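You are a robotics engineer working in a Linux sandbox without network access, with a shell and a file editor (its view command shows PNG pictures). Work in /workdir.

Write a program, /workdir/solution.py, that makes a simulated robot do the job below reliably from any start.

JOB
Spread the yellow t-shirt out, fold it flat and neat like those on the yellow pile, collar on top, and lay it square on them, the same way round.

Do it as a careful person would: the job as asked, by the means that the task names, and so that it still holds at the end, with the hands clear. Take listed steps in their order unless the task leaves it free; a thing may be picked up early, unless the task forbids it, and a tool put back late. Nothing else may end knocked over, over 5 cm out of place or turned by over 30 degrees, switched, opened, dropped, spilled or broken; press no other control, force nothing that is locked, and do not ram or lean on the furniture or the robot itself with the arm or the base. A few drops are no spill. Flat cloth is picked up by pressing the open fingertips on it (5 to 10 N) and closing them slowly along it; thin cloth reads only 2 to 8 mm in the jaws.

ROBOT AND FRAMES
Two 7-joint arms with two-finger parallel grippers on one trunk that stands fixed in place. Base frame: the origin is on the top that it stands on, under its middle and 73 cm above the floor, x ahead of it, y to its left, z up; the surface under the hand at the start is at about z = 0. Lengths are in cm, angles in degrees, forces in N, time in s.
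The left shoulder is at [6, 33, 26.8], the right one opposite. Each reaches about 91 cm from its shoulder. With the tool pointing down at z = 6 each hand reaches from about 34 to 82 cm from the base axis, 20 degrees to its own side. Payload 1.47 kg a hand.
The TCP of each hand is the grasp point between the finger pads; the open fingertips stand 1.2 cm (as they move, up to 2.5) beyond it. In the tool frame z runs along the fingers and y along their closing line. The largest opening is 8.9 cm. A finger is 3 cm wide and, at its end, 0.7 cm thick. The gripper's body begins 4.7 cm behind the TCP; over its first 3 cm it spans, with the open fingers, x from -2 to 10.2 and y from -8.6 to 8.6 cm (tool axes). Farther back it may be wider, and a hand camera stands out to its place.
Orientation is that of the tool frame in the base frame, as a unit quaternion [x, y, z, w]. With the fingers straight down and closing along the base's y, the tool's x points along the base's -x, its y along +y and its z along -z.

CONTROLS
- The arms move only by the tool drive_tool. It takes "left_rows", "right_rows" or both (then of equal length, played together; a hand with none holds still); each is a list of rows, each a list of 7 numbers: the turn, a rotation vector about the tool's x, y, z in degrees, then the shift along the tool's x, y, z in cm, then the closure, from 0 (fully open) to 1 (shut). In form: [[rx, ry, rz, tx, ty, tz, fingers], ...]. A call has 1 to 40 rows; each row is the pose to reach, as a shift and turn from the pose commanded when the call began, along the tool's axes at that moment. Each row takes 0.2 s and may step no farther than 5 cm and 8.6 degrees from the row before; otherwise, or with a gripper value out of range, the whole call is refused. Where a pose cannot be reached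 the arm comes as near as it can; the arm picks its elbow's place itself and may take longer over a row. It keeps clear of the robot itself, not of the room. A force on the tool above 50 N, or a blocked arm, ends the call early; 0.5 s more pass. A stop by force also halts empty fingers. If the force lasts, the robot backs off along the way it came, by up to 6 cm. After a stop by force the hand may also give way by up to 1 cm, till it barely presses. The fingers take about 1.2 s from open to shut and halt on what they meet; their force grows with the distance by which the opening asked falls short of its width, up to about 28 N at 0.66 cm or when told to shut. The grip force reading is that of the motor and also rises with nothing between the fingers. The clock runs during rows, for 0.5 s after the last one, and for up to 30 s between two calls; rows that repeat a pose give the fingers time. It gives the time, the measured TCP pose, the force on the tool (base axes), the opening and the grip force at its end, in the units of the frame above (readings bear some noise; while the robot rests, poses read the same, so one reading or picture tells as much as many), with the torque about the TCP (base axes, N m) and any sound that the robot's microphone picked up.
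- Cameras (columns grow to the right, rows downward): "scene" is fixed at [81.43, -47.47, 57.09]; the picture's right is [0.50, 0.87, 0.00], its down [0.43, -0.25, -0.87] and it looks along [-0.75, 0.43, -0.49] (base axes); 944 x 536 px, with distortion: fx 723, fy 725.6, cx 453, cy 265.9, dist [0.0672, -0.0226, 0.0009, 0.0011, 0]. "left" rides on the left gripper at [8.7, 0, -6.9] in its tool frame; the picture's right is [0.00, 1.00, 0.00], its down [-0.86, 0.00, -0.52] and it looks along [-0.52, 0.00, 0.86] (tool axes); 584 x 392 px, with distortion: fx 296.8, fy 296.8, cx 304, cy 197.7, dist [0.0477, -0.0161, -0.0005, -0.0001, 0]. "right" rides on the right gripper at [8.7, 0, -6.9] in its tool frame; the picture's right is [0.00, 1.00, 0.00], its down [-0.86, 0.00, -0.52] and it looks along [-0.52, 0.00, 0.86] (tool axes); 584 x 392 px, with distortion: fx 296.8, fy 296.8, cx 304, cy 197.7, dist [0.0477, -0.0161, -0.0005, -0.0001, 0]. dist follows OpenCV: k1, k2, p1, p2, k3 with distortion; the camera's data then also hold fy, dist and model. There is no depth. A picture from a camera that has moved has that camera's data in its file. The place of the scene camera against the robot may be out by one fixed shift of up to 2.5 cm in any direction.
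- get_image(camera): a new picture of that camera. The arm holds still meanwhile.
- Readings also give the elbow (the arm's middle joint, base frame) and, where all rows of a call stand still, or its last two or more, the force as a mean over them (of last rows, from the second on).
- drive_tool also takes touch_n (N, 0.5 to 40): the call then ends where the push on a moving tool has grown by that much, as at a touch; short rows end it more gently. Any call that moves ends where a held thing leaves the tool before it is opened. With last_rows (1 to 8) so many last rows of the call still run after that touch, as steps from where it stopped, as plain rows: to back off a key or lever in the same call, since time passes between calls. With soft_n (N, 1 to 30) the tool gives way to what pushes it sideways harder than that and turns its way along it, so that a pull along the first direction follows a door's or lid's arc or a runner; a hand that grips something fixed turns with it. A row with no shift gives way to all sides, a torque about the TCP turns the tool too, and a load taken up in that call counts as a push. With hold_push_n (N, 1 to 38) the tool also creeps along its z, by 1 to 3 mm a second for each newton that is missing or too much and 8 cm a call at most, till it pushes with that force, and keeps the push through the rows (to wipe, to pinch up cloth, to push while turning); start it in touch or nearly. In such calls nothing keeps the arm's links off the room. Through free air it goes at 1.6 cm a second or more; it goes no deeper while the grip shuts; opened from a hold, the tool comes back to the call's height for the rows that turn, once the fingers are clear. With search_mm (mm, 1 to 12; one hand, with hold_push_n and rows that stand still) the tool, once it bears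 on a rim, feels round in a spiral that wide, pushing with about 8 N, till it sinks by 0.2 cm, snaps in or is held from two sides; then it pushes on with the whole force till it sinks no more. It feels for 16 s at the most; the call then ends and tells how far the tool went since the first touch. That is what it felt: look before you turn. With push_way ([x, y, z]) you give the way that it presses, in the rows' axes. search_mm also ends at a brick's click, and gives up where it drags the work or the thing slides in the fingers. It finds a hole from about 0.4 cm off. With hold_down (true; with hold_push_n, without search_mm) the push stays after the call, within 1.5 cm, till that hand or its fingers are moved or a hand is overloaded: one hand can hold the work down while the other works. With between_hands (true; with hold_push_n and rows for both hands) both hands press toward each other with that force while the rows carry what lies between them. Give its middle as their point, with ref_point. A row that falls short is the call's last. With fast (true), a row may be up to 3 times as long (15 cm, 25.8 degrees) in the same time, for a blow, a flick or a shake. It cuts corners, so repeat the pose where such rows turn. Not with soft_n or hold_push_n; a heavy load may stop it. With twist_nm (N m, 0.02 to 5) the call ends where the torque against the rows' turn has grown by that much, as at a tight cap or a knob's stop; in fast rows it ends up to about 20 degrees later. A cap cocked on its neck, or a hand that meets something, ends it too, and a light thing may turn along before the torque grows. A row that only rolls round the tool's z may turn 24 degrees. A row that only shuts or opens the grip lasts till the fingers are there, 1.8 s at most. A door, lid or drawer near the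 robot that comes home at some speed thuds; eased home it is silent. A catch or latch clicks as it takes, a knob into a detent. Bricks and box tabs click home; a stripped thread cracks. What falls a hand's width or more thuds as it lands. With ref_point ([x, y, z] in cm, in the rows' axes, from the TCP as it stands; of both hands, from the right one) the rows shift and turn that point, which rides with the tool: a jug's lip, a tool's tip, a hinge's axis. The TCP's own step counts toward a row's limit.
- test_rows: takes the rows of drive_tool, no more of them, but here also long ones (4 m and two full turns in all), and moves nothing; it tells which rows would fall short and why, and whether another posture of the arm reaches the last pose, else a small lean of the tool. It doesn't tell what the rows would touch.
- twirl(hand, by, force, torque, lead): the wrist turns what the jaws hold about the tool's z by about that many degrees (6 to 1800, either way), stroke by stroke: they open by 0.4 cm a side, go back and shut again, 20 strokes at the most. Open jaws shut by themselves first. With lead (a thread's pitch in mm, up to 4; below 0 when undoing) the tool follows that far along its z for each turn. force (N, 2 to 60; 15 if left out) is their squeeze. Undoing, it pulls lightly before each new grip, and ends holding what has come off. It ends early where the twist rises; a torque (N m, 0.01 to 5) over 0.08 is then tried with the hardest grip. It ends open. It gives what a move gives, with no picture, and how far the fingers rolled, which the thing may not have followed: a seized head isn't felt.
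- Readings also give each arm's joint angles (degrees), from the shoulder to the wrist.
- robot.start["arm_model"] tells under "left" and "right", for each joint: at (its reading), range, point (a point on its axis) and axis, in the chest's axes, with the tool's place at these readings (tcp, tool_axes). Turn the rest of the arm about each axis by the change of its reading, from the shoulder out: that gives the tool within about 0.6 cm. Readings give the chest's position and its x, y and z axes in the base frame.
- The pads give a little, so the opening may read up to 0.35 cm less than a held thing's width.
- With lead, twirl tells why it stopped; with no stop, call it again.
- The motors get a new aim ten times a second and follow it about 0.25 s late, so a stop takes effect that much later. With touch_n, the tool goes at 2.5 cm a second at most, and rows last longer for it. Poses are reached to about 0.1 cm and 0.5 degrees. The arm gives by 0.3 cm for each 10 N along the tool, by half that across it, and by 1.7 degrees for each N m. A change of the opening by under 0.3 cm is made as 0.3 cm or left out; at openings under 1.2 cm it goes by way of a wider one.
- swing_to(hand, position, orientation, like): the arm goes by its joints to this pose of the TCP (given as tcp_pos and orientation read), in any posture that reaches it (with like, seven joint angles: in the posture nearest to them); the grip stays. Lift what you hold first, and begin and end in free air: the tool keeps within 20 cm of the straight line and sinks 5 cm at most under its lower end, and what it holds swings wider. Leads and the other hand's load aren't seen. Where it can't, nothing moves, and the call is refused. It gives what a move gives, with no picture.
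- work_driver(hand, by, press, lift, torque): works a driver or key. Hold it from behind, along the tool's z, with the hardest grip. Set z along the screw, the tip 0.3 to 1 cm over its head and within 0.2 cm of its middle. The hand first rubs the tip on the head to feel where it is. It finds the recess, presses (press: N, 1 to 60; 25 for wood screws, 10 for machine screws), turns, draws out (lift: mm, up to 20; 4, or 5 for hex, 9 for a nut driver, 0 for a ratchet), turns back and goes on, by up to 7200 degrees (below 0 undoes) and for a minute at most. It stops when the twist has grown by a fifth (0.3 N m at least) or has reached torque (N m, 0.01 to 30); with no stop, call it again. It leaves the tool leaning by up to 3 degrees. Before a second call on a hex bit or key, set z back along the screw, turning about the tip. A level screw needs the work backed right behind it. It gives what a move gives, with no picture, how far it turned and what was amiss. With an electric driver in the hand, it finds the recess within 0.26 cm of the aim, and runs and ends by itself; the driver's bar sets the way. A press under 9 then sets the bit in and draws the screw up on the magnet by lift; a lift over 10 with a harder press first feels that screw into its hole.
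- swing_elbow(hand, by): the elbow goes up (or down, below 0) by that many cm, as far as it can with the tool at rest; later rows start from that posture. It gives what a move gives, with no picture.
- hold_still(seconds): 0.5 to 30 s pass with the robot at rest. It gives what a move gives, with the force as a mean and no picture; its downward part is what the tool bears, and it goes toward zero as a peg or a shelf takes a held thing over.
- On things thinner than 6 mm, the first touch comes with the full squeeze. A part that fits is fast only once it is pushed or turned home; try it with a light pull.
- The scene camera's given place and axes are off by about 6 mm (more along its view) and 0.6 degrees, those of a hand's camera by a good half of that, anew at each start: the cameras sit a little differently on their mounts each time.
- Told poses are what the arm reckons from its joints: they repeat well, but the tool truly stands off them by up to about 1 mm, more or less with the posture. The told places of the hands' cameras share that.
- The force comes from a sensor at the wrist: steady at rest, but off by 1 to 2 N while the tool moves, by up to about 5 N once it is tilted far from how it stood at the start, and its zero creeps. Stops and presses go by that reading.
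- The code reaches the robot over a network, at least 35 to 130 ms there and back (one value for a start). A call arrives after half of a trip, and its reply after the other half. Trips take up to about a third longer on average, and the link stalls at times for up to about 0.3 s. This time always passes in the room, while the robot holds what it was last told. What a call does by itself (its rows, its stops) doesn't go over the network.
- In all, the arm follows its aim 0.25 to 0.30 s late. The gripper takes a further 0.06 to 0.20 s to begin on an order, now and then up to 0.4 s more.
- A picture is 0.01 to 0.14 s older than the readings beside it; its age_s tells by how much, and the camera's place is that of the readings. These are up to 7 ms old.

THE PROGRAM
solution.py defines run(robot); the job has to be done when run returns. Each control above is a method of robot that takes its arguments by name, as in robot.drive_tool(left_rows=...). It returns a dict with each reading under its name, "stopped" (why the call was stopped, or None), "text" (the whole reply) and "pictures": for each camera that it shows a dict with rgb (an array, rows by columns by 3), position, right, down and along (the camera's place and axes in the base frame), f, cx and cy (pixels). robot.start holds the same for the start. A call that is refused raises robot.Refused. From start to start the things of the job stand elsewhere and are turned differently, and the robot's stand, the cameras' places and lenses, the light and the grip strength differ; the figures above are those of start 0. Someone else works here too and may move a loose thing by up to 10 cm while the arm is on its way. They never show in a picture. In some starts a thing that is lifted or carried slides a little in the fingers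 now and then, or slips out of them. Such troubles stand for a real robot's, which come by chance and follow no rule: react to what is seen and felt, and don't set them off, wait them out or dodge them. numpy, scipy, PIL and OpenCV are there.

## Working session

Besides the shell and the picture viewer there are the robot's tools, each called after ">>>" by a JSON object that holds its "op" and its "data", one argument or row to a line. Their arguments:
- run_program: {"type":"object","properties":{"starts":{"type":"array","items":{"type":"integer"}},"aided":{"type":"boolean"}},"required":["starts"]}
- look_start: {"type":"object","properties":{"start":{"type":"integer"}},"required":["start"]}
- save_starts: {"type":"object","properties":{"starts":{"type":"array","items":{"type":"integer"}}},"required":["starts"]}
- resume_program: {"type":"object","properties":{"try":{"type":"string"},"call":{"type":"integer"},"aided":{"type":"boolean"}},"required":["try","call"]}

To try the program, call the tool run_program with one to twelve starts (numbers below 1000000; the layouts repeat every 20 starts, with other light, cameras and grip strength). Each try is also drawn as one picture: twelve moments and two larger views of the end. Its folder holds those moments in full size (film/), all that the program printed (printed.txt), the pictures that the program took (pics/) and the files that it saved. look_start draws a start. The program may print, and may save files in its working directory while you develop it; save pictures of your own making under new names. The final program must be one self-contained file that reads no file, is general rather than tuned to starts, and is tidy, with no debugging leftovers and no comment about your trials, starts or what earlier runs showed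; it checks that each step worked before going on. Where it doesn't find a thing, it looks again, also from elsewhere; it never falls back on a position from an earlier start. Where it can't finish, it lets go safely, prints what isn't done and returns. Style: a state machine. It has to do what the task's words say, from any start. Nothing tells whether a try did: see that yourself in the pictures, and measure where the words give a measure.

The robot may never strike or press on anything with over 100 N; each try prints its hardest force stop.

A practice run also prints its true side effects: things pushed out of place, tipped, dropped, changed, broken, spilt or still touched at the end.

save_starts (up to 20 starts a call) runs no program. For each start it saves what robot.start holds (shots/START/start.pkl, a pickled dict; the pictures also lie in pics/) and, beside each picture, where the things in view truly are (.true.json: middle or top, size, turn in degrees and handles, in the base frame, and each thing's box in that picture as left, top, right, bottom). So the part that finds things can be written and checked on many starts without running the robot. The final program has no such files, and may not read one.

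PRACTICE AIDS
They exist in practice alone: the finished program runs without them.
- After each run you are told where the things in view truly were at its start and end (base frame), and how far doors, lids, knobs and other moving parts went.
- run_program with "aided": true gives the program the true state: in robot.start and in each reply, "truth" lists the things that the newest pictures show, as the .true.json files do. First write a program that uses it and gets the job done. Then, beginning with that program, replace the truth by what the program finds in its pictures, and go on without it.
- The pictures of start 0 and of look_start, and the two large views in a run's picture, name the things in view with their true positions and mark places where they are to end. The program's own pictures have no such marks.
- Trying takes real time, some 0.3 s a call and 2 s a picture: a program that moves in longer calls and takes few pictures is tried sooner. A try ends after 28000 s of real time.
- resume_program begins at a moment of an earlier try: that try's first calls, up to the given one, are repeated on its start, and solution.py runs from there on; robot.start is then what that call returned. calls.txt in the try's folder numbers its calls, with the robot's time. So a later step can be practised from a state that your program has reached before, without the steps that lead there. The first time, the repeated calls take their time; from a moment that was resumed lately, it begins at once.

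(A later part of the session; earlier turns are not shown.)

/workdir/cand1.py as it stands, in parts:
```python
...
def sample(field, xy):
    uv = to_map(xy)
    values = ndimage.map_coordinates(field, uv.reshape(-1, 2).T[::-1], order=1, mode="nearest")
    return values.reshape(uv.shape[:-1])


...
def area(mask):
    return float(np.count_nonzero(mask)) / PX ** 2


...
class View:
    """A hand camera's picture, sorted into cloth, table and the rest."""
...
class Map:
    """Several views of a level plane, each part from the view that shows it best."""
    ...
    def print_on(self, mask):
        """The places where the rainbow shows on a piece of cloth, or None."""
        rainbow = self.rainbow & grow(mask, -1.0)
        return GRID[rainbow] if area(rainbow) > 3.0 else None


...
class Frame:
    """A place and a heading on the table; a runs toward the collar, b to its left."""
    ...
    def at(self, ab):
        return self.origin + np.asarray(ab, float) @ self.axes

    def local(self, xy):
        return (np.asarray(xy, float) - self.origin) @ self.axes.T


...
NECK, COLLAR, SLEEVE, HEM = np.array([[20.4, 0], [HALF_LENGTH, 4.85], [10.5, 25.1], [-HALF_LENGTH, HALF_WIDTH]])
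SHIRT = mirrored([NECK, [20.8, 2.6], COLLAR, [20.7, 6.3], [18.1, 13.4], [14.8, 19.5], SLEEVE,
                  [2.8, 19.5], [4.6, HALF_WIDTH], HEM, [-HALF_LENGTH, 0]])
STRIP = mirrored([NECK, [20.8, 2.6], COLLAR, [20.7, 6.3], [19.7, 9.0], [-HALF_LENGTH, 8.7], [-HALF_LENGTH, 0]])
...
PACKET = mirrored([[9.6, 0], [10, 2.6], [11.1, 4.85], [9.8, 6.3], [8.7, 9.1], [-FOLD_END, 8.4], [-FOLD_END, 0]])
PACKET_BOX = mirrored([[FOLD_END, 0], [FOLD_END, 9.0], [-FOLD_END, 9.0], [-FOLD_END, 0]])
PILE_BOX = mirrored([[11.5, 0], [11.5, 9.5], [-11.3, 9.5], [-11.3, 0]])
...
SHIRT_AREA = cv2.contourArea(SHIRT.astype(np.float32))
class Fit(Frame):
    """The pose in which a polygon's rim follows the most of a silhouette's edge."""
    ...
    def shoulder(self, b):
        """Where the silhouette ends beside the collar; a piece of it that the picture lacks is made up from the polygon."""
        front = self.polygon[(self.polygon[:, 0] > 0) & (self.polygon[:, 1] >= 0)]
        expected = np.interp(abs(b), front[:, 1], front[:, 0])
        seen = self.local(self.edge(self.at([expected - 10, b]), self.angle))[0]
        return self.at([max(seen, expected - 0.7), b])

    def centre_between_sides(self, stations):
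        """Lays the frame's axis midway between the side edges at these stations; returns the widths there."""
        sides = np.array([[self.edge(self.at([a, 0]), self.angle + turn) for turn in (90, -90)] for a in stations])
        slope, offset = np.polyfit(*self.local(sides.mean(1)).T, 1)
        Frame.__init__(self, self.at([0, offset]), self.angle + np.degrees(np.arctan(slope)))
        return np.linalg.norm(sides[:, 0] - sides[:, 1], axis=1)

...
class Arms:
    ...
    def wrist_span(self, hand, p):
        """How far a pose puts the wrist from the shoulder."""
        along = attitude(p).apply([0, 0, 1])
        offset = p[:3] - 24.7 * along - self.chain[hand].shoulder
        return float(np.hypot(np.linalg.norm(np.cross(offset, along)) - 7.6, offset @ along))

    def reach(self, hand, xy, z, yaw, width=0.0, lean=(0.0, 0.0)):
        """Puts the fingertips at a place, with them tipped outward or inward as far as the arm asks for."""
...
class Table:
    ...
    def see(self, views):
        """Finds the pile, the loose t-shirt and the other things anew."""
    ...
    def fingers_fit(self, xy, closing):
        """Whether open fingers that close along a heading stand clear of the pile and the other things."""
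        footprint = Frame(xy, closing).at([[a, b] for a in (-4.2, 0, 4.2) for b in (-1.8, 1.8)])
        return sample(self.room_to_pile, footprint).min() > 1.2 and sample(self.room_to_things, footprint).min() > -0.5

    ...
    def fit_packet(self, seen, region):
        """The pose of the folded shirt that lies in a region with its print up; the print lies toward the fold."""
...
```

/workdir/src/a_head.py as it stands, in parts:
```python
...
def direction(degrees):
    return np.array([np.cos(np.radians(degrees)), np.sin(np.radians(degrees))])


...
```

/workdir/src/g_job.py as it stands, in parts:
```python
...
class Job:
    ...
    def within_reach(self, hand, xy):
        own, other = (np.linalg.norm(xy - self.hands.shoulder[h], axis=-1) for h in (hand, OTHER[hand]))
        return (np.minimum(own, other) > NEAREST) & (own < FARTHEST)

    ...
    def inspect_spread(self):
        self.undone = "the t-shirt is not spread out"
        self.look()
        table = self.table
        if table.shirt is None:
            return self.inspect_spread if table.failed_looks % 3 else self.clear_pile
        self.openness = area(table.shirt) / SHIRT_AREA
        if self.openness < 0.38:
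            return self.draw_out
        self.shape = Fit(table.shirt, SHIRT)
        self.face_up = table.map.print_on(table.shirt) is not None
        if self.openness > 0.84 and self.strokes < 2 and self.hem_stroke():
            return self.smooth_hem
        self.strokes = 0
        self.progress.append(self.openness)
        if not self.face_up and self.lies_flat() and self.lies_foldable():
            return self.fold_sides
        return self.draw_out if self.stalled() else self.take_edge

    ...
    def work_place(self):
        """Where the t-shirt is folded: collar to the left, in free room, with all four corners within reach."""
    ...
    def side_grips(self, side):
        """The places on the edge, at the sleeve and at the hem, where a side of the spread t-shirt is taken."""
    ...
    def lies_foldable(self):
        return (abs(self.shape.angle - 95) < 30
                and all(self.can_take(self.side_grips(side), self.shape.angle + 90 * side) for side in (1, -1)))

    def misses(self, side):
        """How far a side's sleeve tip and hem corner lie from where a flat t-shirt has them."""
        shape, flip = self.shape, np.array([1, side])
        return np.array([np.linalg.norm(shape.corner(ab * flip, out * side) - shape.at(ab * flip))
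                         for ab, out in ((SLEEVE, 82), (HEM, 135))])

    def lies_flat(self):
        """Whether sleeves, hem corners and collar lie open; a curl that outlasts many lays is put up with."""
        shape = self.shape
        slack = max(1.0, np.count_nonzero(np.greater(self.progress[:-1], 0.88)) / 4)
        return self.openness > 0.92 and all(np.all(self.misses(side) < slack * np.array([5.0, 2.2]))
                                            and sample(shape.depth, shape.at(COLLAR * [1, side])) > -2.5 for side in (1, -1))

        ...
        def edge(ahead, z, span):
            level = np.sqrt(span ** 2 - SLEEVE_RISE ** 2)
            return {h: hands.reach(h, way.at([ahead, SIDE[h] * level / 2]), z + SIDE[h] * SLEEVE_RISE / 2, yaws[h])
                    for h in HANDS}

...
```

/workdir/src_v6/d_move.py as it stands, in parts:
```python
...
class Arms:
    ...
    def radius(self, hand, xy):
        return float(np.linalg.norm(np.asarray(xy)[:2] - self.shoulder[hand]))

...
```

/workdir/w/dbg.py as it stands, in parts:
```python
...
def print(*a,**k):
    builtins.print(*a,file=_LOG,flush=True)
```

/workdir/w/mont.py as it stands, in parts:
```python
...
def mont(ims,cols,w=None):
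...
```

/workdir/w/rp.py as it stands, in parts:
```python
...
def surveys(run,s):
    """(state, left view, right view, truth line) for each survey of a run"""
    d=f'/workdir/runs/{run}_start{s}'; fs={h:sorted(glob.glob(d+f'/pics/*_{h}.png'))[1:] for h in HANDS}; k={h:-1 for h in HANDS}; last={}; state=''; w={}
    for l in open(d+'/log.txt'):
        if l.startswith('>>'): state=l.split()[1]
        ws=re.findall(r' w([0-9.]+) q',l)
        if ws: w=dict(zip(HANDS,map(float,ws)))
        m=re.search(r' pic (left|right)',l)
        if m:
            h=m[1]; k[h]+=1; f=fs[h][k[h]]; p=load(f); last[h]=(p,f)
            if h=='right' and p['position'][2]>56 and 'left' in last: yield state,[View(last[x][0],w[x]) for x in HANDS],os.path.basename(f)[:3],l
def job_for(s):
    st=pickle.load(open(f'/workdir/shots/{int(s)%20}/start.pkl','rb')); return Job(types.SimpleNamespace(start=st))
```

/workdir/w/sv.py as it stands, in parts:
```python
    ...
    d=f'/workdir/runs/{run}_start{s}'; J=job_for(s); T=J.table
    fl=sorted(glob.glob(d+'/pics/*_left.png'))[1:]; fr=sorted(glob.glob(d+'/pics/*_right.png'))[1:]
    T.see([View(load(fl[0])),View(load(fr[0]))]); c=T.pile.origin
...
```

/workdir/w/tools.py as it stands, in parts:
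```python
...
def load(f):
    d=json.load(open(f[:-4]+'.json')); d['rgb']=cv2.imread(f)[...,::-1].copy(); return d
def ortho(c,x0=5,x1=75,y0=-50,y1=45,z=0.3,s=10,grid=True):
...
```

```bash
cd /workdir/w; cat rp.py; cat > v22.py <<'E'
from rp import *
run=sys.argv[1]
for s in sys.argv[2:]:
    d=f'/workdir/runs/{run}_start{s}'; J=job_for(s); T=J.table
    fs=sorted(glob.glob(d+'/pics/*_left.png')+glob.glob(d+'/pics/*_right.png'))
    fs=[f for f in fs if not os.path.basename(f).startswith('000')]
    ims=[]; i=0; n=0
    while i<len(fs)-1:
        if not(fs[i].endswith('left.png') and fs[i+1].endswith('right.png')): i+=1; continue
        ja,jb=[json.load(open(f[:-4]+'.json')) for f in fs[i:i+2]]
        if min(ja['position'][2],jb['position'][2])<54 : i+=1; continue
        V=[View(load(f)) for f in fs[i:i+2]]; i+=2
        try: T.see(V)
        except Exception as e: print(s,n,'err',e); continue
        n+=1
        if T.shirt is None: print(s,n,'none'); continue
        op=area(T.shirt)/SHIRT_AREA; J.openness=op; txt=f'{n} {op:.2f}'
        if op>0.7:
            J.shape=Fit(T.shirt,SHIRT); fu=T.map.print_on(T.shirt) is not None
            sh=J.shape
            print(s,n,os.path.basename(fs[i-2])[:3],f'{op:.2f} up={int(fu)} ang={sh.angle:.0f}',np.round(J.misses(1),1),np.round(J.misses(-1),1),'col',[round(float(sample(sh.depth,sh.at(COLLAR*[1,k]))),1) for k in(1,-1)],'flat',J.lies_flat(),'foldable',J.lies_foldable(),flush=True)
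        else: print(s,n,os.path.basename(fs[i-2])[:3],f'{op:.2f}',flush=True)
        im=np.maximum(ortho(V[0],5,75,-50,40,0.5,3.5,False),ortho(V[1],5,75,-50,40,0.5,3.5,False))
        cv2.putText(im,txt,(5,20),0,.6,(0,0,255),2); ims.append(im)
    cv2.imwrite(f'm{s}.png',mont(ims,6,315))
E
(timeout 200 python v22.py 034 98 91 > o1.txt 2>&1 &) ; timeout 200 python v22.py 034 96 89 > o2.txt 2>&1; sleep 3; cat o1.txt o2.txt
```

```text
from tools import *
import re,types
def surveys(run,s):
    """(state, left view, right view, truth line) for each survey of a run"""
    d=f'/workdir/runs/{run}_start{s}'; fs={h:sorted(glob.glob(d+f'/pics/*_{h}.png'))[1:] for h in HANDS}; k={h:-1 for h in HANDS}; last={}; state=''; w={}
    for l in open(d+'/log.txt'):
        if l.startswith('>>'): state=l.split()[1]
        ws=re.findall(r' w([0-9.]+) q',l)
        if ws: w=dict(zip(HANDS,map(float,ws)))
        m=re.search(r' pic (left|right)',l)
        if m:
            h=m[1]; k[h]+=1; f=fs[h][k[h]]; p=load(f); last[h]=(p,f)
            if h=='right' and p['position'][2]>56 and 'left' in last: yield state,[View(last[x][0],w[x]) for x in HANDS],os.path.basename(f)[:3],l
def job_for(s):
    st=pickle.load(open(f'/workdir/shots/{int(s)%20}/start.pkl','rb')); return Job(types.SimpleNamespace(start=st))
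98 1 005 0.21
98 2 058 0.68
98 3 080 0.96 up=0 ang=97 [0.6 0.5] [0.8 3.1] col [0.1, -0.9] flat False foldable True
98 4 091 0.98 up=0 ang=98 [0.8 0.6] [0.6 1.2] col [-0.3, -1.0] flat True foldable True
98 5 119 0.51
98 6 132 0.51
98 7 148 0.26
98 8 none
98 9 235 0.45
98 10 254 0.32
98 11 295 0.69
98 12 313 0.77 up=0 ang=-51 [ 0.9 14.3] [2.2 4.7] col [-0.2, 0.1] flat False foldable False
98 13 331 0.77 up=0 ang=84 [ 1.1 11.2] [3.  9.7] col [-0.6, 0.2] flat False foldable False
98 14 347 0.78 up=0 ang=85 [1.1 9.9] [ 0.3 10.6] col [-0.4, -0.4] flat False foldable False
98 15 364 0.88 up=0 ang=87 [0.3 5.5] [0.2 7.4] col [-0.2, -0.2] flat False foldable False
98 16 373 0.92 up=0 ang=89 [1.1 3.3] [0.3 2.4] col [-0.2, -0.1] flat False foldable False
98 17 382 0.95 up=0 ang=88 [1.1 0.6] [0.6 3.3] col [0.1, -0.3] flat False foldable False
98 18 401 0.94 up=0 ang=92 [0.5 3.7] [1.3 3.2] col [-0.4, 0.1] flat False foldable True
98 19 410 0.97 up=0 ang=90 [0.7 1.9] [0.6 3.1] col [-0.1, -0.1] flat False foldable True
98 20 420 0.96 up=0 ang=89 [1.  2.8] [0.5 1.5] col [-0.3, -0.0] flat False foldable False
98 21 438 0.93 up=0 ang=90 [0.6 4.8] [0.7 2.9] col [-0.0, -0.5] flat False foldable True
98 22 447 0.96 up=0 ang=87 [0.8 1.8] [0.8 2.9] col [0.1, -0.4] flat False foldable False
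98 23 455 0.95 up=0 ang=89 [1.  3.3] [0.6 1.4] col [-0.2, -0.4] flat False foldable False
98 24 471 0.94 up=0 ang=90 [0.5 4.2] [0.8 3.1] col [-0.1, -0.6] flat False foldable True
98 25 478 0.96 up=0 ang=87 [0.9 1.5] [1.  2.9] col [0.0, -0.5] flat False foldable False
98 26 485 0.96 up=0 ang=88 [1.5 3.1] [1.3 1.7] col [-0.2, -0.4] flat False foldable False
98 27 502 0.92 up=0 ang=93 [0.8 4. ] [0.7 3.8] col [-0.3, -0.7] flat False foldable True
98 28 509 0.95 up=0 ang=88 [0.8 2.3] [1.  3.6] col [-0.2, -0.7] flat False foldable True
98 29 516 0.94 up=0 ang=91 [1.4 3.7] [1.4 2.7] col [-0.5, -0.6] flat False foldable False
98 30 532 0.95 up=0 ang=93 [0.2 3.3] [0.5 3.4] col [-0.6, -0.8] flat False foldable True
98 31 539 0.93 up=0 ang=96 [1.5 4.4] [1.1 2.8] col [-0.4, -0.6] flat False foldable True
98 32 546 0.96 up=0 ang=92 [1.1 2.2] [1.1 3.9] col [0.0, -0.5] flat False foldable False
98 33 563 0.91 up=0 ang=93 [0.7 5.4] [0.7 3.3] col [-0.4, -0.7] flat False foldable True
98 34 571 0.96 up=0 ang=87 [1.1 2.6] [1.  3.3] col [-0.3, -0.5] flat False foldable False
98 35 579 0.95 up=0 ang=90 [1.  3.7] [1.3 2.1] col [-0.4, -0.5] flat False foldable True
98 36 597 0.91 up=1 ang=98 [0.5 1.6] [4.3 5.3] col [-0.5, -1.4] flat False foldable True
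98 37 604 0.92 up=1 ang=96 [1.8 1.7] [4.4 1.9] col [-0.4, -0.6] flat False foldable True
98 38 628 0.60
98 39 647 0.70 up=1 ang=19 [17.1  4.9] [1.2 2.5] col [-1.2, -0.5] flat False foldable False
98 40 663 0.54
98 41 701 0.55
98 42 718 0.90 up=1 ang=-62 [0.8 7.8] [3.2 2.5] col [-0.5, -0.3] flat False foldable False
98 43 735 0.78 up=0 ang=-128 [5.3 0.4] [9.  4.9] col [-3.2, -8.4] flat False foldable False
98 44 761 0.57
91 1 004 0.22
91 2 055 0.68
91 3 078 0.93 up=0 ang=93 [0.3 2.9] [0.5 6.3] col [0.1, -0.3] flat False foldable True
91 4 086 0.95 up=0 ang=97 [0.6 4.1] [0.1 2.5] col [-0.4, -0.7] flat False foldable True
91 5 094 0.96 up=0 ang=96 [0.5 2. ] [0.6 4.7] col [-0.0, -0.7] flat False foldable True
91 6 113 0.90 up=1 ang=90 [0.3 4.4] [3.2 4.8] col [-0.3, 0.2] flat False foldable True
91 7 124 0.93 up=1 ang=89 [2.  3.3] [3.3 2. ] col [-0.0, 0.1] flat False foldable True
91 8 134 0.94 up=1 ang=86 [1.7 2.7] [3.2 2.6] col [-0.2, -0.1] flat False foldable True
91 9 154 0.91 up=0 ang=94 [1.9 5.3] [1.4 3.7] col [-0.2, -0.1] flat False foldable True
91 10 172 0.91 up=1 ang=90 [1.3 4. ] [1.3 5.8] col [-0.1, 0.0] flat False foldable True
91 11 180 0.94 up=1 ang=91 [3.3 3.2] [1.7 1.1] col [-0.6, -0.1] flat False foldable True
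91 12 189 0.94 up=1 ang=90 [2.2 1. ] [2.4 2.8] col [-0.1, -0.1] flat False foldable False
96 1 003 0.21
96 2 054 0.44
96 3 074 0.41
96 4 094 0.39
96 5 136 0.54
96 6 154 0.50
96 7 173 0.47
96 8 213 0.44
96 9 231 0.84 up=1 ang=106 [3.4 6.6] [0.6 5.6] col [-0.7, -0.2] flat False foldable True
96 10 240 0.86 up=1 ang=105 [0.3 1.8] [2.8 5.3] col [-0.6, -1.8] flat False foldable True
96 11 250 0.93 up=1 ang=107 [2.2 1.8] [0.6 0.6] col [-0.8, -0.1] flat True foldable True
96 12 268 0.94 up=0 ang=99 [0.3 1. ] [4.5 2.2] col [-0.2, -0.4] flat True foldable True
96 13 291 0.48
96 14 303 0.48
96 15 317 0.25
96 16 none
96 17 394 0.58
96 18 410 0.69
96 19 427 0.58
96 20 453 0.66
96 21 470 0.78 up=0 ang=-136 [9.6 1.3] [1.9 5.5] col [-1.2, -6.2] flat False foldable False
96 22 487 0.73 up=1 ang=23 [14.7  7.4] [0.7 2.4] col [-5.5, -0.8] flat False foldable False
96 23 502 0.70
96 24 527 0.62
96 25 545 0.75 up=0 ang=-122 [0.1 1. ] [8.7 9.4] col [-0.9, -7.3] flat False foldable False
96 26 564 0.88 up=0 ang=3 [6.8 1.7] [4.5 3.5] col [-0.1, -1.0] flat False foldable False
96 27 580 0.84 up=0 ang=114 [4.4 0.7] [6.2 1.1] col [-2.9, -5.9] flat False foldable True
96 28 598 0.88 up=1 ang=101 [1.4 1.8] [2.1 1.8] col [-4.6, -6.0] flat False foldable True
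96 29 614 0.95 up=0 ang=102 [0.8 0.8] [3.5 0.8] col [-1.0, -2.3] flat True foldable True
96 30 638 0.51
96 31 649 0.52
96 32 663 0.27
89 1 004 0.21
89 2 053 0.69
89 3 075 0.76 up=0 ang=102 [3.6 6.4] [ 0.9 12. ] col [-0.0, -3.6] flat False foldable True
89 4 095 0.84 up=1 ang=94 [0.5 6.5] [3.2 9.5] col [-0.4, -0.3] flat False foldable True
89 5 106 0.86 up=1 ang=99 [0.6 3. ] [5.2 4.6] col [-0.4, -0.6] flat False foldable False
89 6 115 0.84 up=1 ang=97 [2.  7.6] [4.6 3.7] col [-0.2, 0.1] flat False foldable False
89 7 133 0.81 up=1 ang=98 [1.  6.8] [3. 9.] col [-0.0, -0.4] flat False foldable False
89 8 153 0.58
89 9 180 0.75 up=0 ang=-126 [ 4.  17.5] [1.2 1.9] col [-0.5, -0.0] flat False foldable False
89 10 197 0.70 up=0 ang=-122 [4.7 1.8] [10.   8.4] col [-2.5, -9.2] flat False foldable False
89 11 214 0.53
89 12 240 0.70 up=1 ang=10 [0.5 1.7] [7.2 2.7] col [-12.5, -13.9] flat False foldable False
89 13 256 0.94 up=1 ang=104 [0.1 2.1] [0.8 3.7] col [-0.6, -0.7] flat False foldable True
89 14 265 0.98 up=1 ang=105 [0.7 1.2] [1.1 1.5] col [-0.7, -0.7] flat True foldable True
89 15 282 0.97 up=0 ang=103 [1.  2.3] [0.9 1.9] col [-0.4, -0.2] flat False foldable True
89 16 291 0.97 up=0 ang=103 [0.7 1.3] [0.9 1.8] col [-0.5, -0.4] flat True foldable False
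89 17 310 0.95 up=1 ang=101 [0.2 2.5] [2.6 3.3] col [-0.5, -0.4] flat False foldable True
89 18 320 0.98 up=1 ang=100 [0.2 1.5] [2.6 1.1] col [-0.4, -0.3] flat True foldable True
89 19 339 0.84 up=0 ang=114 [4.5 1.1] [8.8 0.9] col [-5.5, -6.4] flat False foldable True
89 20 358 0.95 up=1 ang=109 [1.  2.1] [1.2 2.4] col [-0.9, -0.1] flat False foldable False
89 21 366 0.97 up=1 ang=109 [1.8 1.1] [1.6 1.3] col [-0.6, -0.2] flat True foldable False
89 22 383 0.91 up=0 ang=103 [0.7 3.3] [1.9 4.4] col [-0.2, -0.2] flat False foldable True
89 23 392 0.92 up=0 ang=106 [1.1 2.5] [3.5 2.6] col [-0.1, -0.7] flat False foldable True
89 24 401 0.93 up=0 ang=107 [1.2 2.3] [3.5 1.9] col [-0.3, -0.3] flat False foldable False
89 25 418 0.87 up=1 ang=106 [1.8 2.7] [1.7 7.2] col [-3.3, -0.4] flat False foldable True
89 26 426 0.91 up=1 ang=103 [3.  0.6] [3.  1.8] col [-2.5, -1.2] flat False foldable True
89 27 444 0.89 up=0 ang=96 [0.5 3.5] [3.1 6.6] col [-0.3, -0.4] flat False foldable True
```

```bash
cd /workdir/w; sleep 15; cat o1.txt | tail -12; tail -8 o2.txt; ls m9*.png m89.png
```

```text
91 1 004 0.22
91 2 055 0.68
91 3 078 0.93 up=0 ang=93 [0.3 2.9] [0.5 6.3] col [0.1, -0.3] flat False foldable True
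91 4 086 0.95 up=0 ang=97 [0.6 4.1] [0.1 2.5] col [-0.4, -0.7] flat False foldable True
91 5 094 0.96 up=0 ang=96 [0.5 2. ] [0.6 4.7] col [-0.0, -0.7] flat False foldable True
91 6 113 0.90 up=1 ang=90 [0.3 4.4] [3.2 4.8] col [-0.3, 0.2] flat False foldable True
91 7 124 0.93 up=1 ang=89 [2.  3.3] [3.3 2. ] col [-0.0, 0.1] flat False foldable True
91 8 134 0.94 up=1 ang=86 [1.7 2.7] [3.2 2.6] col [-0.2, -0.1] flat False foldable True
91 9 154 0.91 up=0 ang=94 [1.9 5.3] [1.4 3.7] col [-0.2, -0.1] flat False foldable True
91 10 172 0.91 up=1 ang=90 [1.3 4. ] [1.3 5.8] col [-0.1, 0.0] flat False foldable True
91 11 180 0.94 up=1 ang=91 [3.3 3.2] [1.7 1.1] col [-0.6, -0.1] flat False foldable True
91 12 189 0.94 up=1 ang=90 [2.2 1. ] [2.4 2.8] col [-0.1, -0.1] flat False foldable False
89 20 358 0.95 up=1 ang=109 [1.  2.1] [1.2 2.4] col [-0.9, -0.1] flat False foldable False
89 21 366 0.97 up=1 ang=109 [1.8 1.1] [1.6 1.3] col [-0.6, -0.2] flat True foldable False
89 22 383 0.91 up=0 ang=103 [0.7 3.3] [1.9 4.4] col [-0.2, -0.2] flat False foldable True
89 23 392 0.92 up=0 ang=106 [1.1 2.5] [3.5 2.6] col [-0.1, -0.7] flat False foldable True
89 24 401 0.93 up=0 ang=107 [1.2 2.3] [3.5 1.9] col [-0.3, -0.3] flat False foldable False
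89 25 418 0.87 up=1 ang=106 [1.8 2.7] [1.7 7.2] col [-3.3, -0.4] flat False foldable True
89 26 426 0.91 up=1 ang=103 [3.  0.6] [3.  1.8] col [-2.5, -1.2] flat False foldable True
89 27 444 0.89 up=0 ang=96 [0.5 3.5] [3.1 6.6] col [-0.3, -0.4] flat False foldable True
m96.png
m98.pngls: cannot access 'm89.png': No such file or directory
```

View /workdir/w/m98.png

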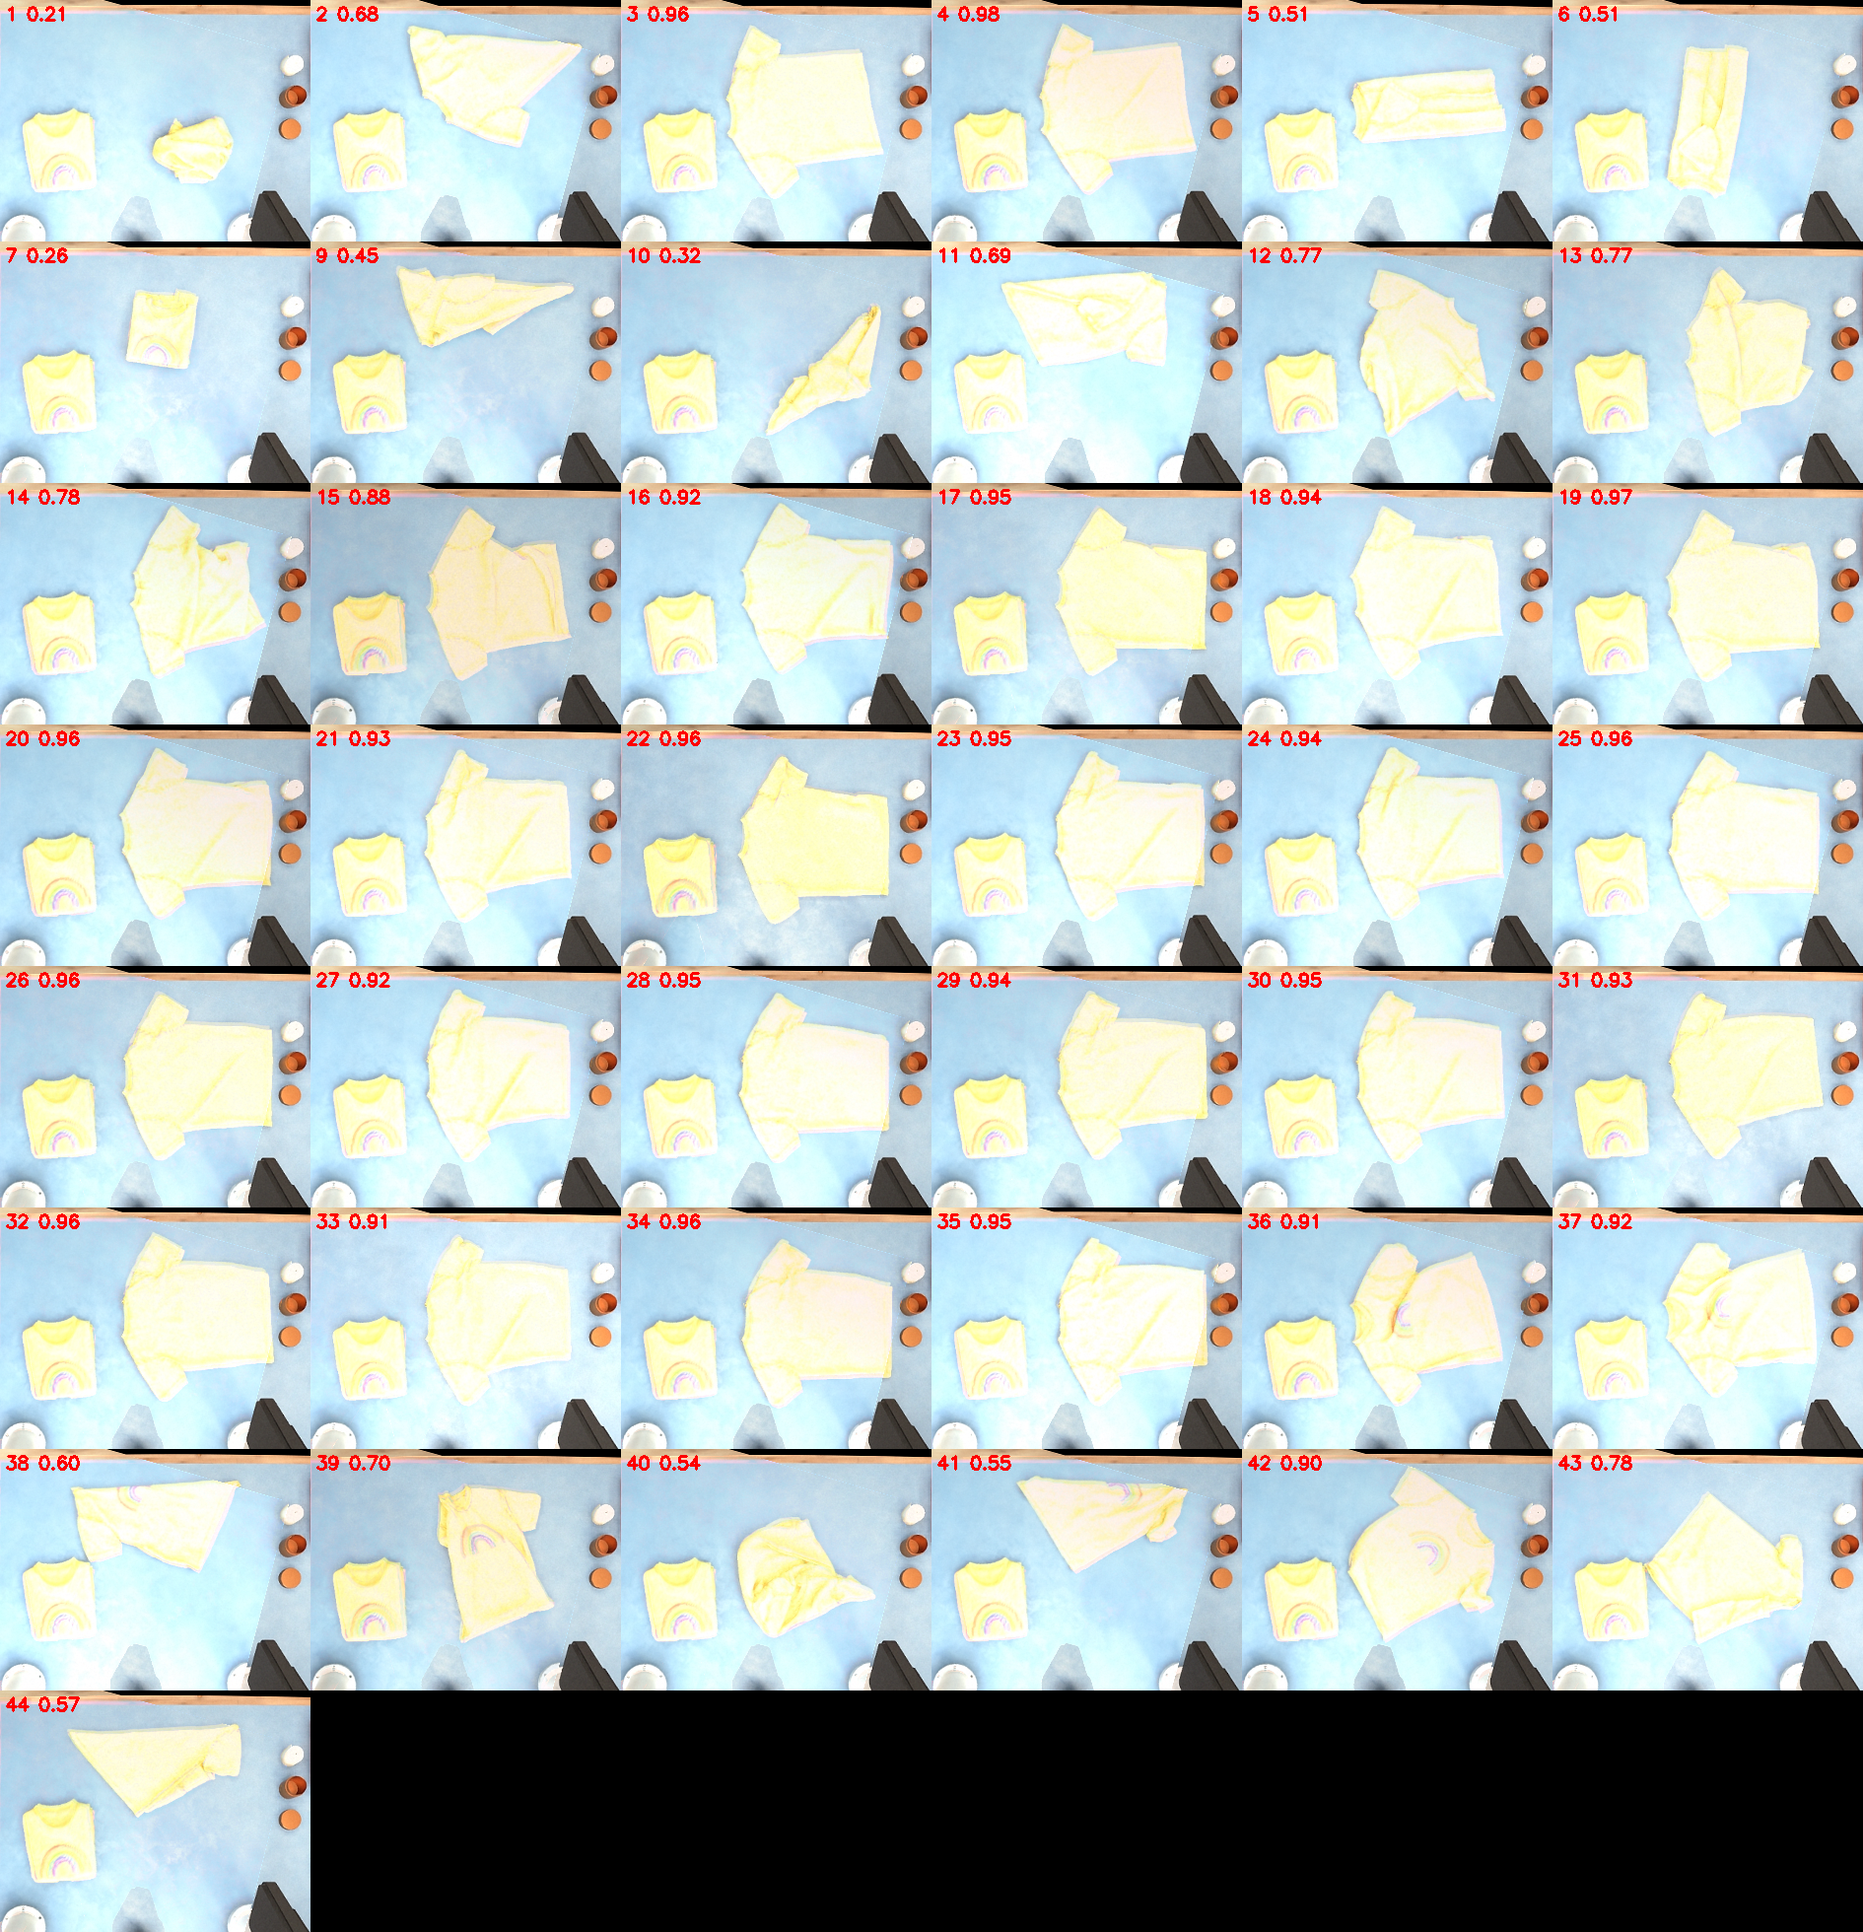

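```bash
cd /workdir/w; cat > v23.py <<'E'
from rp import *
def pairs(d):
    fs=sorted(glob.glob(d+'/pics/*_left.png')+glob.glob(d+'/pics/*_right.png')); fs=[f for f in fs if not os.path.basename(f).startswith('000')]
    out=[];i=0
    while i<len(fs)-1:
        if fs[i].endswith('left.png') and fs[i+1].endswith('right.png') and min(json.load(open(f[:-4]+'.json'))['position'][2] for f in fs[i:i+2])>=54: out.append(fs[i:i+2]); i+=2
        else: i+=1
    return out
if __name__=='__main__':
  for s,ns in (('98',(17,20,22,23,25,26,29)),('89',(16,20,21,24)),('91',(12,))):
    J=job_for(s);T=J.table;P=pairs(f'/workdir/runs/034_start{s}')
    T.see([View(load(f)) for f in P[0]])
    for n in ns:
        T.see([View(load(f)) for f in P[n-1]]); J.shape=Fit(T.shirt,SHIRT); o=[]
        for side in (1,-1):
            out=J.shape.angle+90*side
            for h,xy in J.side_grips(side).items():
                p=xy-1.3*direction(out)
                if not J.within_reach(h,p): o.append(f'{side}{h} r={J.hands.radius(h,p):.1f} {np.round(p,1)}')
                if not T.fingers_fit(p,out):
                    fp=Frame(p,out).at([[a,b] for a in(-4.2,0,4.2) for b in(-1.8,1.8)]); o.append(f'{side}{h} fit pile {sample(T.room_to_pile,fp).min():.1f} things {sample(T.room_to_things,fp).min():.1f}')
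        wp=J.work_place()
        print(s,n,o,'shape',np.round(J.shape.origin,1),round(J.shape.angle),'place',wp.origin,wp.angle,flush=True)
E
cat > v24.py <<'E'
from v23 import *
for s,idx in [(s,None) for s in '80 82 83 84 85 87 95'.split()]+[('81',None),('98',(6,)),('96',(14,31))]:
    J=job_for(s);T=J.table;P=pairs(f'/workdir/runs/034_start{s}')
    T.see([View(load(f)) for f in P[0]])
    for n in idx or (len(P)-1,):
        T.see([View(load(f)) for f in P[n-1]])
        if T.shirt is None: print(s,'none'); continue
        st=Fit(T.shirt,STRIP,172+np.arange(-24,25,4)); st.centre_between_sides([14,4,-8,-18])
        hem=[st.local(st.edge(st.at([-10,b]),st.angle+180))[0] for b in(-7,-5,0,5,7)]
        sh=[st.local(st.shoulder(b))[0] for b in(-7,7)]
        V=[View(load(f)) for f in P[n]]; T.see(V); txt=''
        if T.shirt is not None:
            pk=T.fit_packet(Map(V,1.2),T.shirt)
            if pk: pk.centre_between_sides([-7,-2,3,6]); f=pk.local(pk.edge(pk.at([0,0]),pk.angle+180))[0]; txt=np.round([pk.local(pk.edge(pk.at([0,b]),pk.angle))[0]-f for b in(7.5,6,4,0,-4,-6,-7.5)],1)
        print(s,n,np.round(hem,1),np.round(sh,1),txt,flush=True)
print(PACKET,PACKET_BOX,PILE_BOX)
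E
pkill -f v22.py; (timeout 100 python v23.py > o1.txt 2>&1 &) ; timeout 100 python v24.py > o2.txt 2>&1; cat o1.txt o2.txt; grep -n "def fold" -A32 ../src/f_cloth.py; grep -n "def reach" -A22 ../src/d_move.py
```

```text
98 17 ['-1left r=73.8 [66.8 -9. ]'] shape [ 43.1 -17.9] 88 place [ 43. -11.] 99.0
98 20 ['-1left r=71.9 [65.7 -7. ]'] shape [ 42.3 -16.9] 89 place [ 43. -11.] 99.0
98 22 ['1right r=20.8 [ 26.7 -35.2]'] shape [ 41.  -15.9] 87 place [ 43. -11.] 99.0
98 23 ['-1left r=71.8 [65.3 -7.5]'] shape [ 41.6 -17.4] 89 place [ 43. -11.] 99.0
98 25 ['1right r=21.3 [ 27.2 -34.9]', '-1left r=71.1 [65.3 -6.2]'] shape [ 41.7 -15.6] 87 place [ 43. -11.] 99.0
98 26 ['-1left r=71.7 [65.5 -7. ]'] shape [ 42.3 -17.1] 88 place [ 43. -11.] 99.0
98 29 ['-1left r=71.7 [65.8 -6.5]'] shape [ 43.2 -17.9] 91 place [ 43. -11.] 99.0
80 6 [-21.6 -21.4 -21.7 -22.5 -22.6] [20.7 20.3] [20.3 20.3 21.3 20.2 21.  21.1 20.9]
82 7 [-20.6 -20.9 -21.  -22.3 -22.8] [20.2 21.3] [19.9 19.9 20.5 20.2 21.1 21.5 21.6]
83 10 [-20.6 -20.7 -20.9 -22.1 -22.4] [20.3 20.9] [21.1 20.8 21.1 20.6 21.2 21.2 21.4]
84 6 [-20.3 -20.4 -20.6 -22.6 -22.6] [20.5 21.5] [20.4 20.6 21.3 21.  22.8 22.7 22.6]
85 6 [-20.9 -20.9 -21.3 -22.7 -22.2] [20.5 21. ] [20.2 20.8 21.1 20.2 21.2 20.9 20.8]
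87 6 [-21.  -21.  -20.8 -22.2 -22.2] [20.3 20.8] [20.1 20.3 21.2 19.9 21.6 20.8 20.8]
95 11 [-20.9 -20.9 -21.1 -22.1 -22.4] [20.6 20.6] [20.5 20.5 20.5 20.5 21.1 21.4 21.4]
81 16 [-20.9 -20.9 -21.2 -22.5 -21.3] [20.5 20.1] [20.7 20.9 20.7 21.3 23.2 22.2 21.1]
192:    def fold(self, edges, targets, way, layers, width, height, lean):
193-        """Takes an edge of the cloth over, along a heading, so that it comes to lie at the targets."""
194-        along = direction(way)
195-        yaws = {h: near_angle(way + 90, 90 * SIDE[h], 180) for h in HANDS}
196-        if np.linalg.norm(edges["left"] - edges["right"]) > 26:
197-            yaws = {h: yaw + self.camera_side(h, [(edges[h], yaw), (targets[h], yaw)]) for h, yaw in yaws.items()}
198-        bite = self.pinch_edges({h: (edges[h], way + 180, yaws[h]) for h in HANDS}, layers, width)
199-        starts = {h: self.tip(h)[:2] for h in HANDS}
200-        shifts = {h: targets[h] - bite[h] * along - starts[h] for h in HANDS}
201-        self.follow([{h: self.reach(h, starts[h] + shifts[h] * (1 - np.cos(np.pi * u)) / 2,
202-                                    0.36 * np.linalg.norm(shifts[h]) * np.sin(np.pi * u) + (height + 0.6) * u,
203-                                    yaws[h], 0.0, -along * lean * max(0, 2 * u - 1)) for h in HANDS}
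204-                     for u in np.linspace(0, 1, 11)[1:]] + [1], step=3.2)
205-        self.check_hold()
206-        self.brush_off(way, height)
207-
208-    def drag(self, paths, z, step):
209-        """Slides cloth with the shut fingertips, along each hand's list of (place, yaw)."""
210-        self.travel({h: self.reach(h, path[0][0], HOVER - 2, path[0][1]) for h, path in paths.items()})
211-        poses = {h: [self.reach(h, xy, z, yaw) for xy, yaw in path] for h, path in paths.items()}
212-        self.go({h: [changed(p[0], z=p[0][2] + 1.0), p[0]] for h, p in poses.items()})
213-        self.move({h: [2, *p[1:], 1] for h, p in poses.items()}, step=step, hold_push_n=3.0)
214-        self.go({h: self.raised(h) for h in paths})
215-
216-    def pat(self, hand, spots, z, yaw):
217-        """Presses lightly, spot by spot, on folded cloth that rests at a height; leaves out spots beyond reach."""
218-        for xy in spots:
219-            above = self.reach(hand, xy, z + 6.5, yaw, 2.5)
220-            if self.move({hand: [self.raised(hand, above[2]), above, changed(above, z=above[2] - 3.5)]}):
221-                self.move({hand: changed(above, z=above[2] - 5.7)}, step=1.2, touch_n=5.0)
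222-        self.go({hand: self.raised(hand, z + 14)})
223-
224-
112:    def reach(self, hand, xy, z, yaw, width=0.0, lean=(0.0, 0.0)):
113-        """Puts the fingertips at a place, with them tipped outward or inward as far as the arm asks for."""
114-        outward = direction(self.azimuth(hand, xy)) * (1 if self.radius(hand, xy) > 40 else -1)
115-        for extra in range(0, 80, 2):
116-            p = tip_pose(xy, z, yaw, width, lean + extra * outward)
117-            if 15.0 < self.wrist_span(hand, p) < 62.5:
118-                break
119-        return p
120-
121-    def overlook(self, hand, xy, height, yaw=0.0):
122-        """The pose that puts the hand's camera that high over a place, looking straight down."""
123-        ahead = direction(yaw)
124-        return pose(np.asarray(xy) - 3.9 * ahead, height - 10.4, yaw, FULL_WIDTH, 31.0 * ahead)
125-
126-    def gap(self, postures):
127-        """The room between the two arms at these joint angles."""
128-        a, b = (self.chain[h].balls(postures[h]) for h in HANDS)
129-        return float((np.linalg.norm(a[:, None, :3] - b[:, :3], axis=-1) - a[:, 3:] - b[:, 3]).min())
130-
131-    def gap_at(self, poses):
132-        return self.gap({h: self.chain[h].posture(p) for h, p in poses.items()})
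133-
134-    def order(self, goals):
```

```bash
cd /workdir/w; cat o1.txt | tail -6; tail -12 o2.txt; sed -n '/def pinch_edges/,/^    def brush_off/p' ../src/f_cloth.py | head -90; python - <<'E'
from rp import *
J=job_for(98);H=J.hands
for r in(69,70,71,72,73,74):
    xy=H.shoulder['left']+r*direction(-34); p=H.reach('left',xy,0,0,3.4); print(r,np.round(p,1),round(H.wrist_span('left',p),1))
for r in(23,22,21.5,21,20.5,20):
    xy=H.shoulder['right']+r*direction(-5); p=H.reach('right',xy,0,0,3.4); print(r,np.round(p,1),round(H.wrist_span('right',p),1))
print(PACKET)
E
```

```text
98 20 ['-1left r=71.9 [65.7 -7. ]'] shape [ 42.3 -16.9] 89 place [ 43. -11.] 99.0
98 22 ['1right r=20.8 [ 26.7 -35.2]'] shape [ 41.  -15.9] 87 place [ 43. -11.] 99.0
98 23 ['-1left r=71.8 [65.3 -7.5]'] shape [ 41.6 -17.4] 89 place [ 43. -11.] 99.0
98 25 ['1right r=21.3 [ 27.2 -34.9]', '-1left r=71.1 [65.3 -6.2]'] shape [ 41.7 -15.6] 87 place [ 43. -11.] 99.0
98 26 ['-1left r=71.7 [65.5 -7. ]'] shape [ 42.3 -17.1] 88 place [ 43. -11.] 99.0
98 29 ['-1left r=71.7 [65.8 -6.5]'] shape [ 43.2 -17.9] 91 place [ 43. -11.] 99.0
80 6 [-21.6 -21.4 -21.7 -22.5 -22.6] [20.7 20.3] [20.3 20.3 21.3 20.2 21.  21.1 20.9]
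82 7 [-20.6 -20.9 -21.  -22.3 -22.8] [20.2 21.3] [19.9 19.9 20.5 20.2 21.1 21.5 21.6]
83 10 [-20.6 -20.7 -20.9 -22.1 -22.4] [20.3 20.9] [21.1 20.8 21.1 20.6 21.2 21.2 21.4]
84 6 [-20.3 -20.4 -20.6 -22.6 -22.6] [20.5 21.5] [20.4 20.6 21.3 21.  22.8 22.7 22.6]
85 6 [-20.9 -20.9 -21.3 -22.7 -22.2] [20.5 21. ] [20.2 20.8 21.1 20.2 21.2 20.9 20.8]
87 6 [-21.  -21.  -20.8 -22.2 -22.2] [20.3 20.8] [20.1 20.3 21.2 19.9 21.6 20.8 20.8]
95 11 [-20.9 -20.9 -21.1 -22.1 -22.4] [20.6 20.6] [20.5 20.5 20.5 20.5 21.1 21.4 21.4]
81 16 [-20.9 -20.9 -21.2 -22.5 -21.3] [20.5 20.1] [20.7 20.9 20.7 21.3 23.2 22.2 21.1]
    def pinch_edges(self, edges, layers, width, **options):
        """Gathers an edge of the cloth, given for each hand as (place, outward heading, yaw), between the pads.

        The outer finger stands on the table and the inner one on the cloth. Returns the length gathered.
        """
        tilt = 1.5 + 1.2 * layers
        z = tip_rise(width, tilt) - 0.1 - 0.03 * layers
        down = {h: self.pinch_pose(h, xy + (GAP - width / 2) * direction(out), z, yaw, width, -tilt * direction(out))
                for h, (xy, out, yaw) in edges.items()}
        deeper = self._pinch(down, {h: -direction(out) for h, (_, out, _) in edges.items()}, **options)
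        return {h: width - GAP + deeper[h] for h in edges}

    def pinch_top(self, hand, xy, z):
        """Pinches whatever cloth lies uppermost at a place, no lower than a height."""
        above = self.reach(hand, xy, z + 10, self.azimuth(hand, xy) + 55 * SIDE[hand], 6.0)
        self.travel({hand: above})
        self.move({hand: changed(above, z=above[2] - 10)}, step=0.5, touch_n=6.0)
        self.shut([hand])
        self.check_hold([hand])

    def tip(self, hand):
        now = self.now(hand)
        return now[:3] + attitude(now).apply([0, 0, tip_depth(now[6])])

    def span(self):
        return float(np.linalg.norm(self.tip("left") - self.tip("right")))

    def stretch(self, most):
        """Draws the hands apart till the cloth is taut, and returns the span that leaves it just slack."""
        if most - self.span() < 1.0:
            return most
        left, right = self.now("left"), self.now("right")
        shift = unit(left[:2] - right[:2]) * (most - self.span()) / 2
        free = self.move({"left": changed(left, xy=left[:2] + shift), "right": changed(right, xy=right[:2] - shift)},
                         step=0.4, touch_n=3.5)
        self.check_hold()
        return self.span() - (0.0 if free else 0.8)

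    def let_go(self, hands):
        opened = {h: changed(self.now(h), width=TIP_WIDTH) for h in hands}
        self.go(opened)
        self.go({h: changed(p, z=max(p[2] + 6, HOVER)) for h, p in opened.items()})

    def brush_off(self, way, z, length=4.5):
69 [63.2 -5.6  2.4  0.   0.   0.   3.4] 61.4
70 [64.  -6.1  2.4  0.   0.   0.   3.4] 62.4
71 [64.8 -6.7  2.4  0.   1.7 -1.1  3.4] 62.5
72 [65.5 -7.1  2.4  0.   5.  -3.4  3.4] 61.6
73 [66.2 -7.6  2.4  0.   6.6 -4.5  3.4] 61.7
74 [67.  -8.1  2.4  0.   8.3 -5.6  3.4] 61.8
23 [ 28.9 -35.    2.4   0.    0.    0.    3.4] 15.4
22 [ 28.  -34.9   2.4   0.   -2.    0.2   3.4] 15.4
21.5 [ 27.6 -34.9   2.4   0.   -4.    0.3   3.4] 15.8
21 [ 27.1 -34.8   2.4   0.   -4.    0.3   3.4] 15.3
20.5 [ 26.7 -34.8   2.4   0.   -6.    0.5   3.4] 15.8
20 [ 26.2 -34.8   2.4   0.   -6.    0.5   3.4] 15.3
[[  9.6   0. ]
 [ 10.    2.6]
 [ 11.1   4.8]
 [  9.8   6.3]
 [  8.7   9.1]
 [-10.4   8.4]
 [-10.4   0. ]
 [-10.4  -8.4]
 [  8.7  -9.1]
 [  9.8  -6.3]
 [ 11.1  -4.8]
 [ 10.   -2.6]]
```

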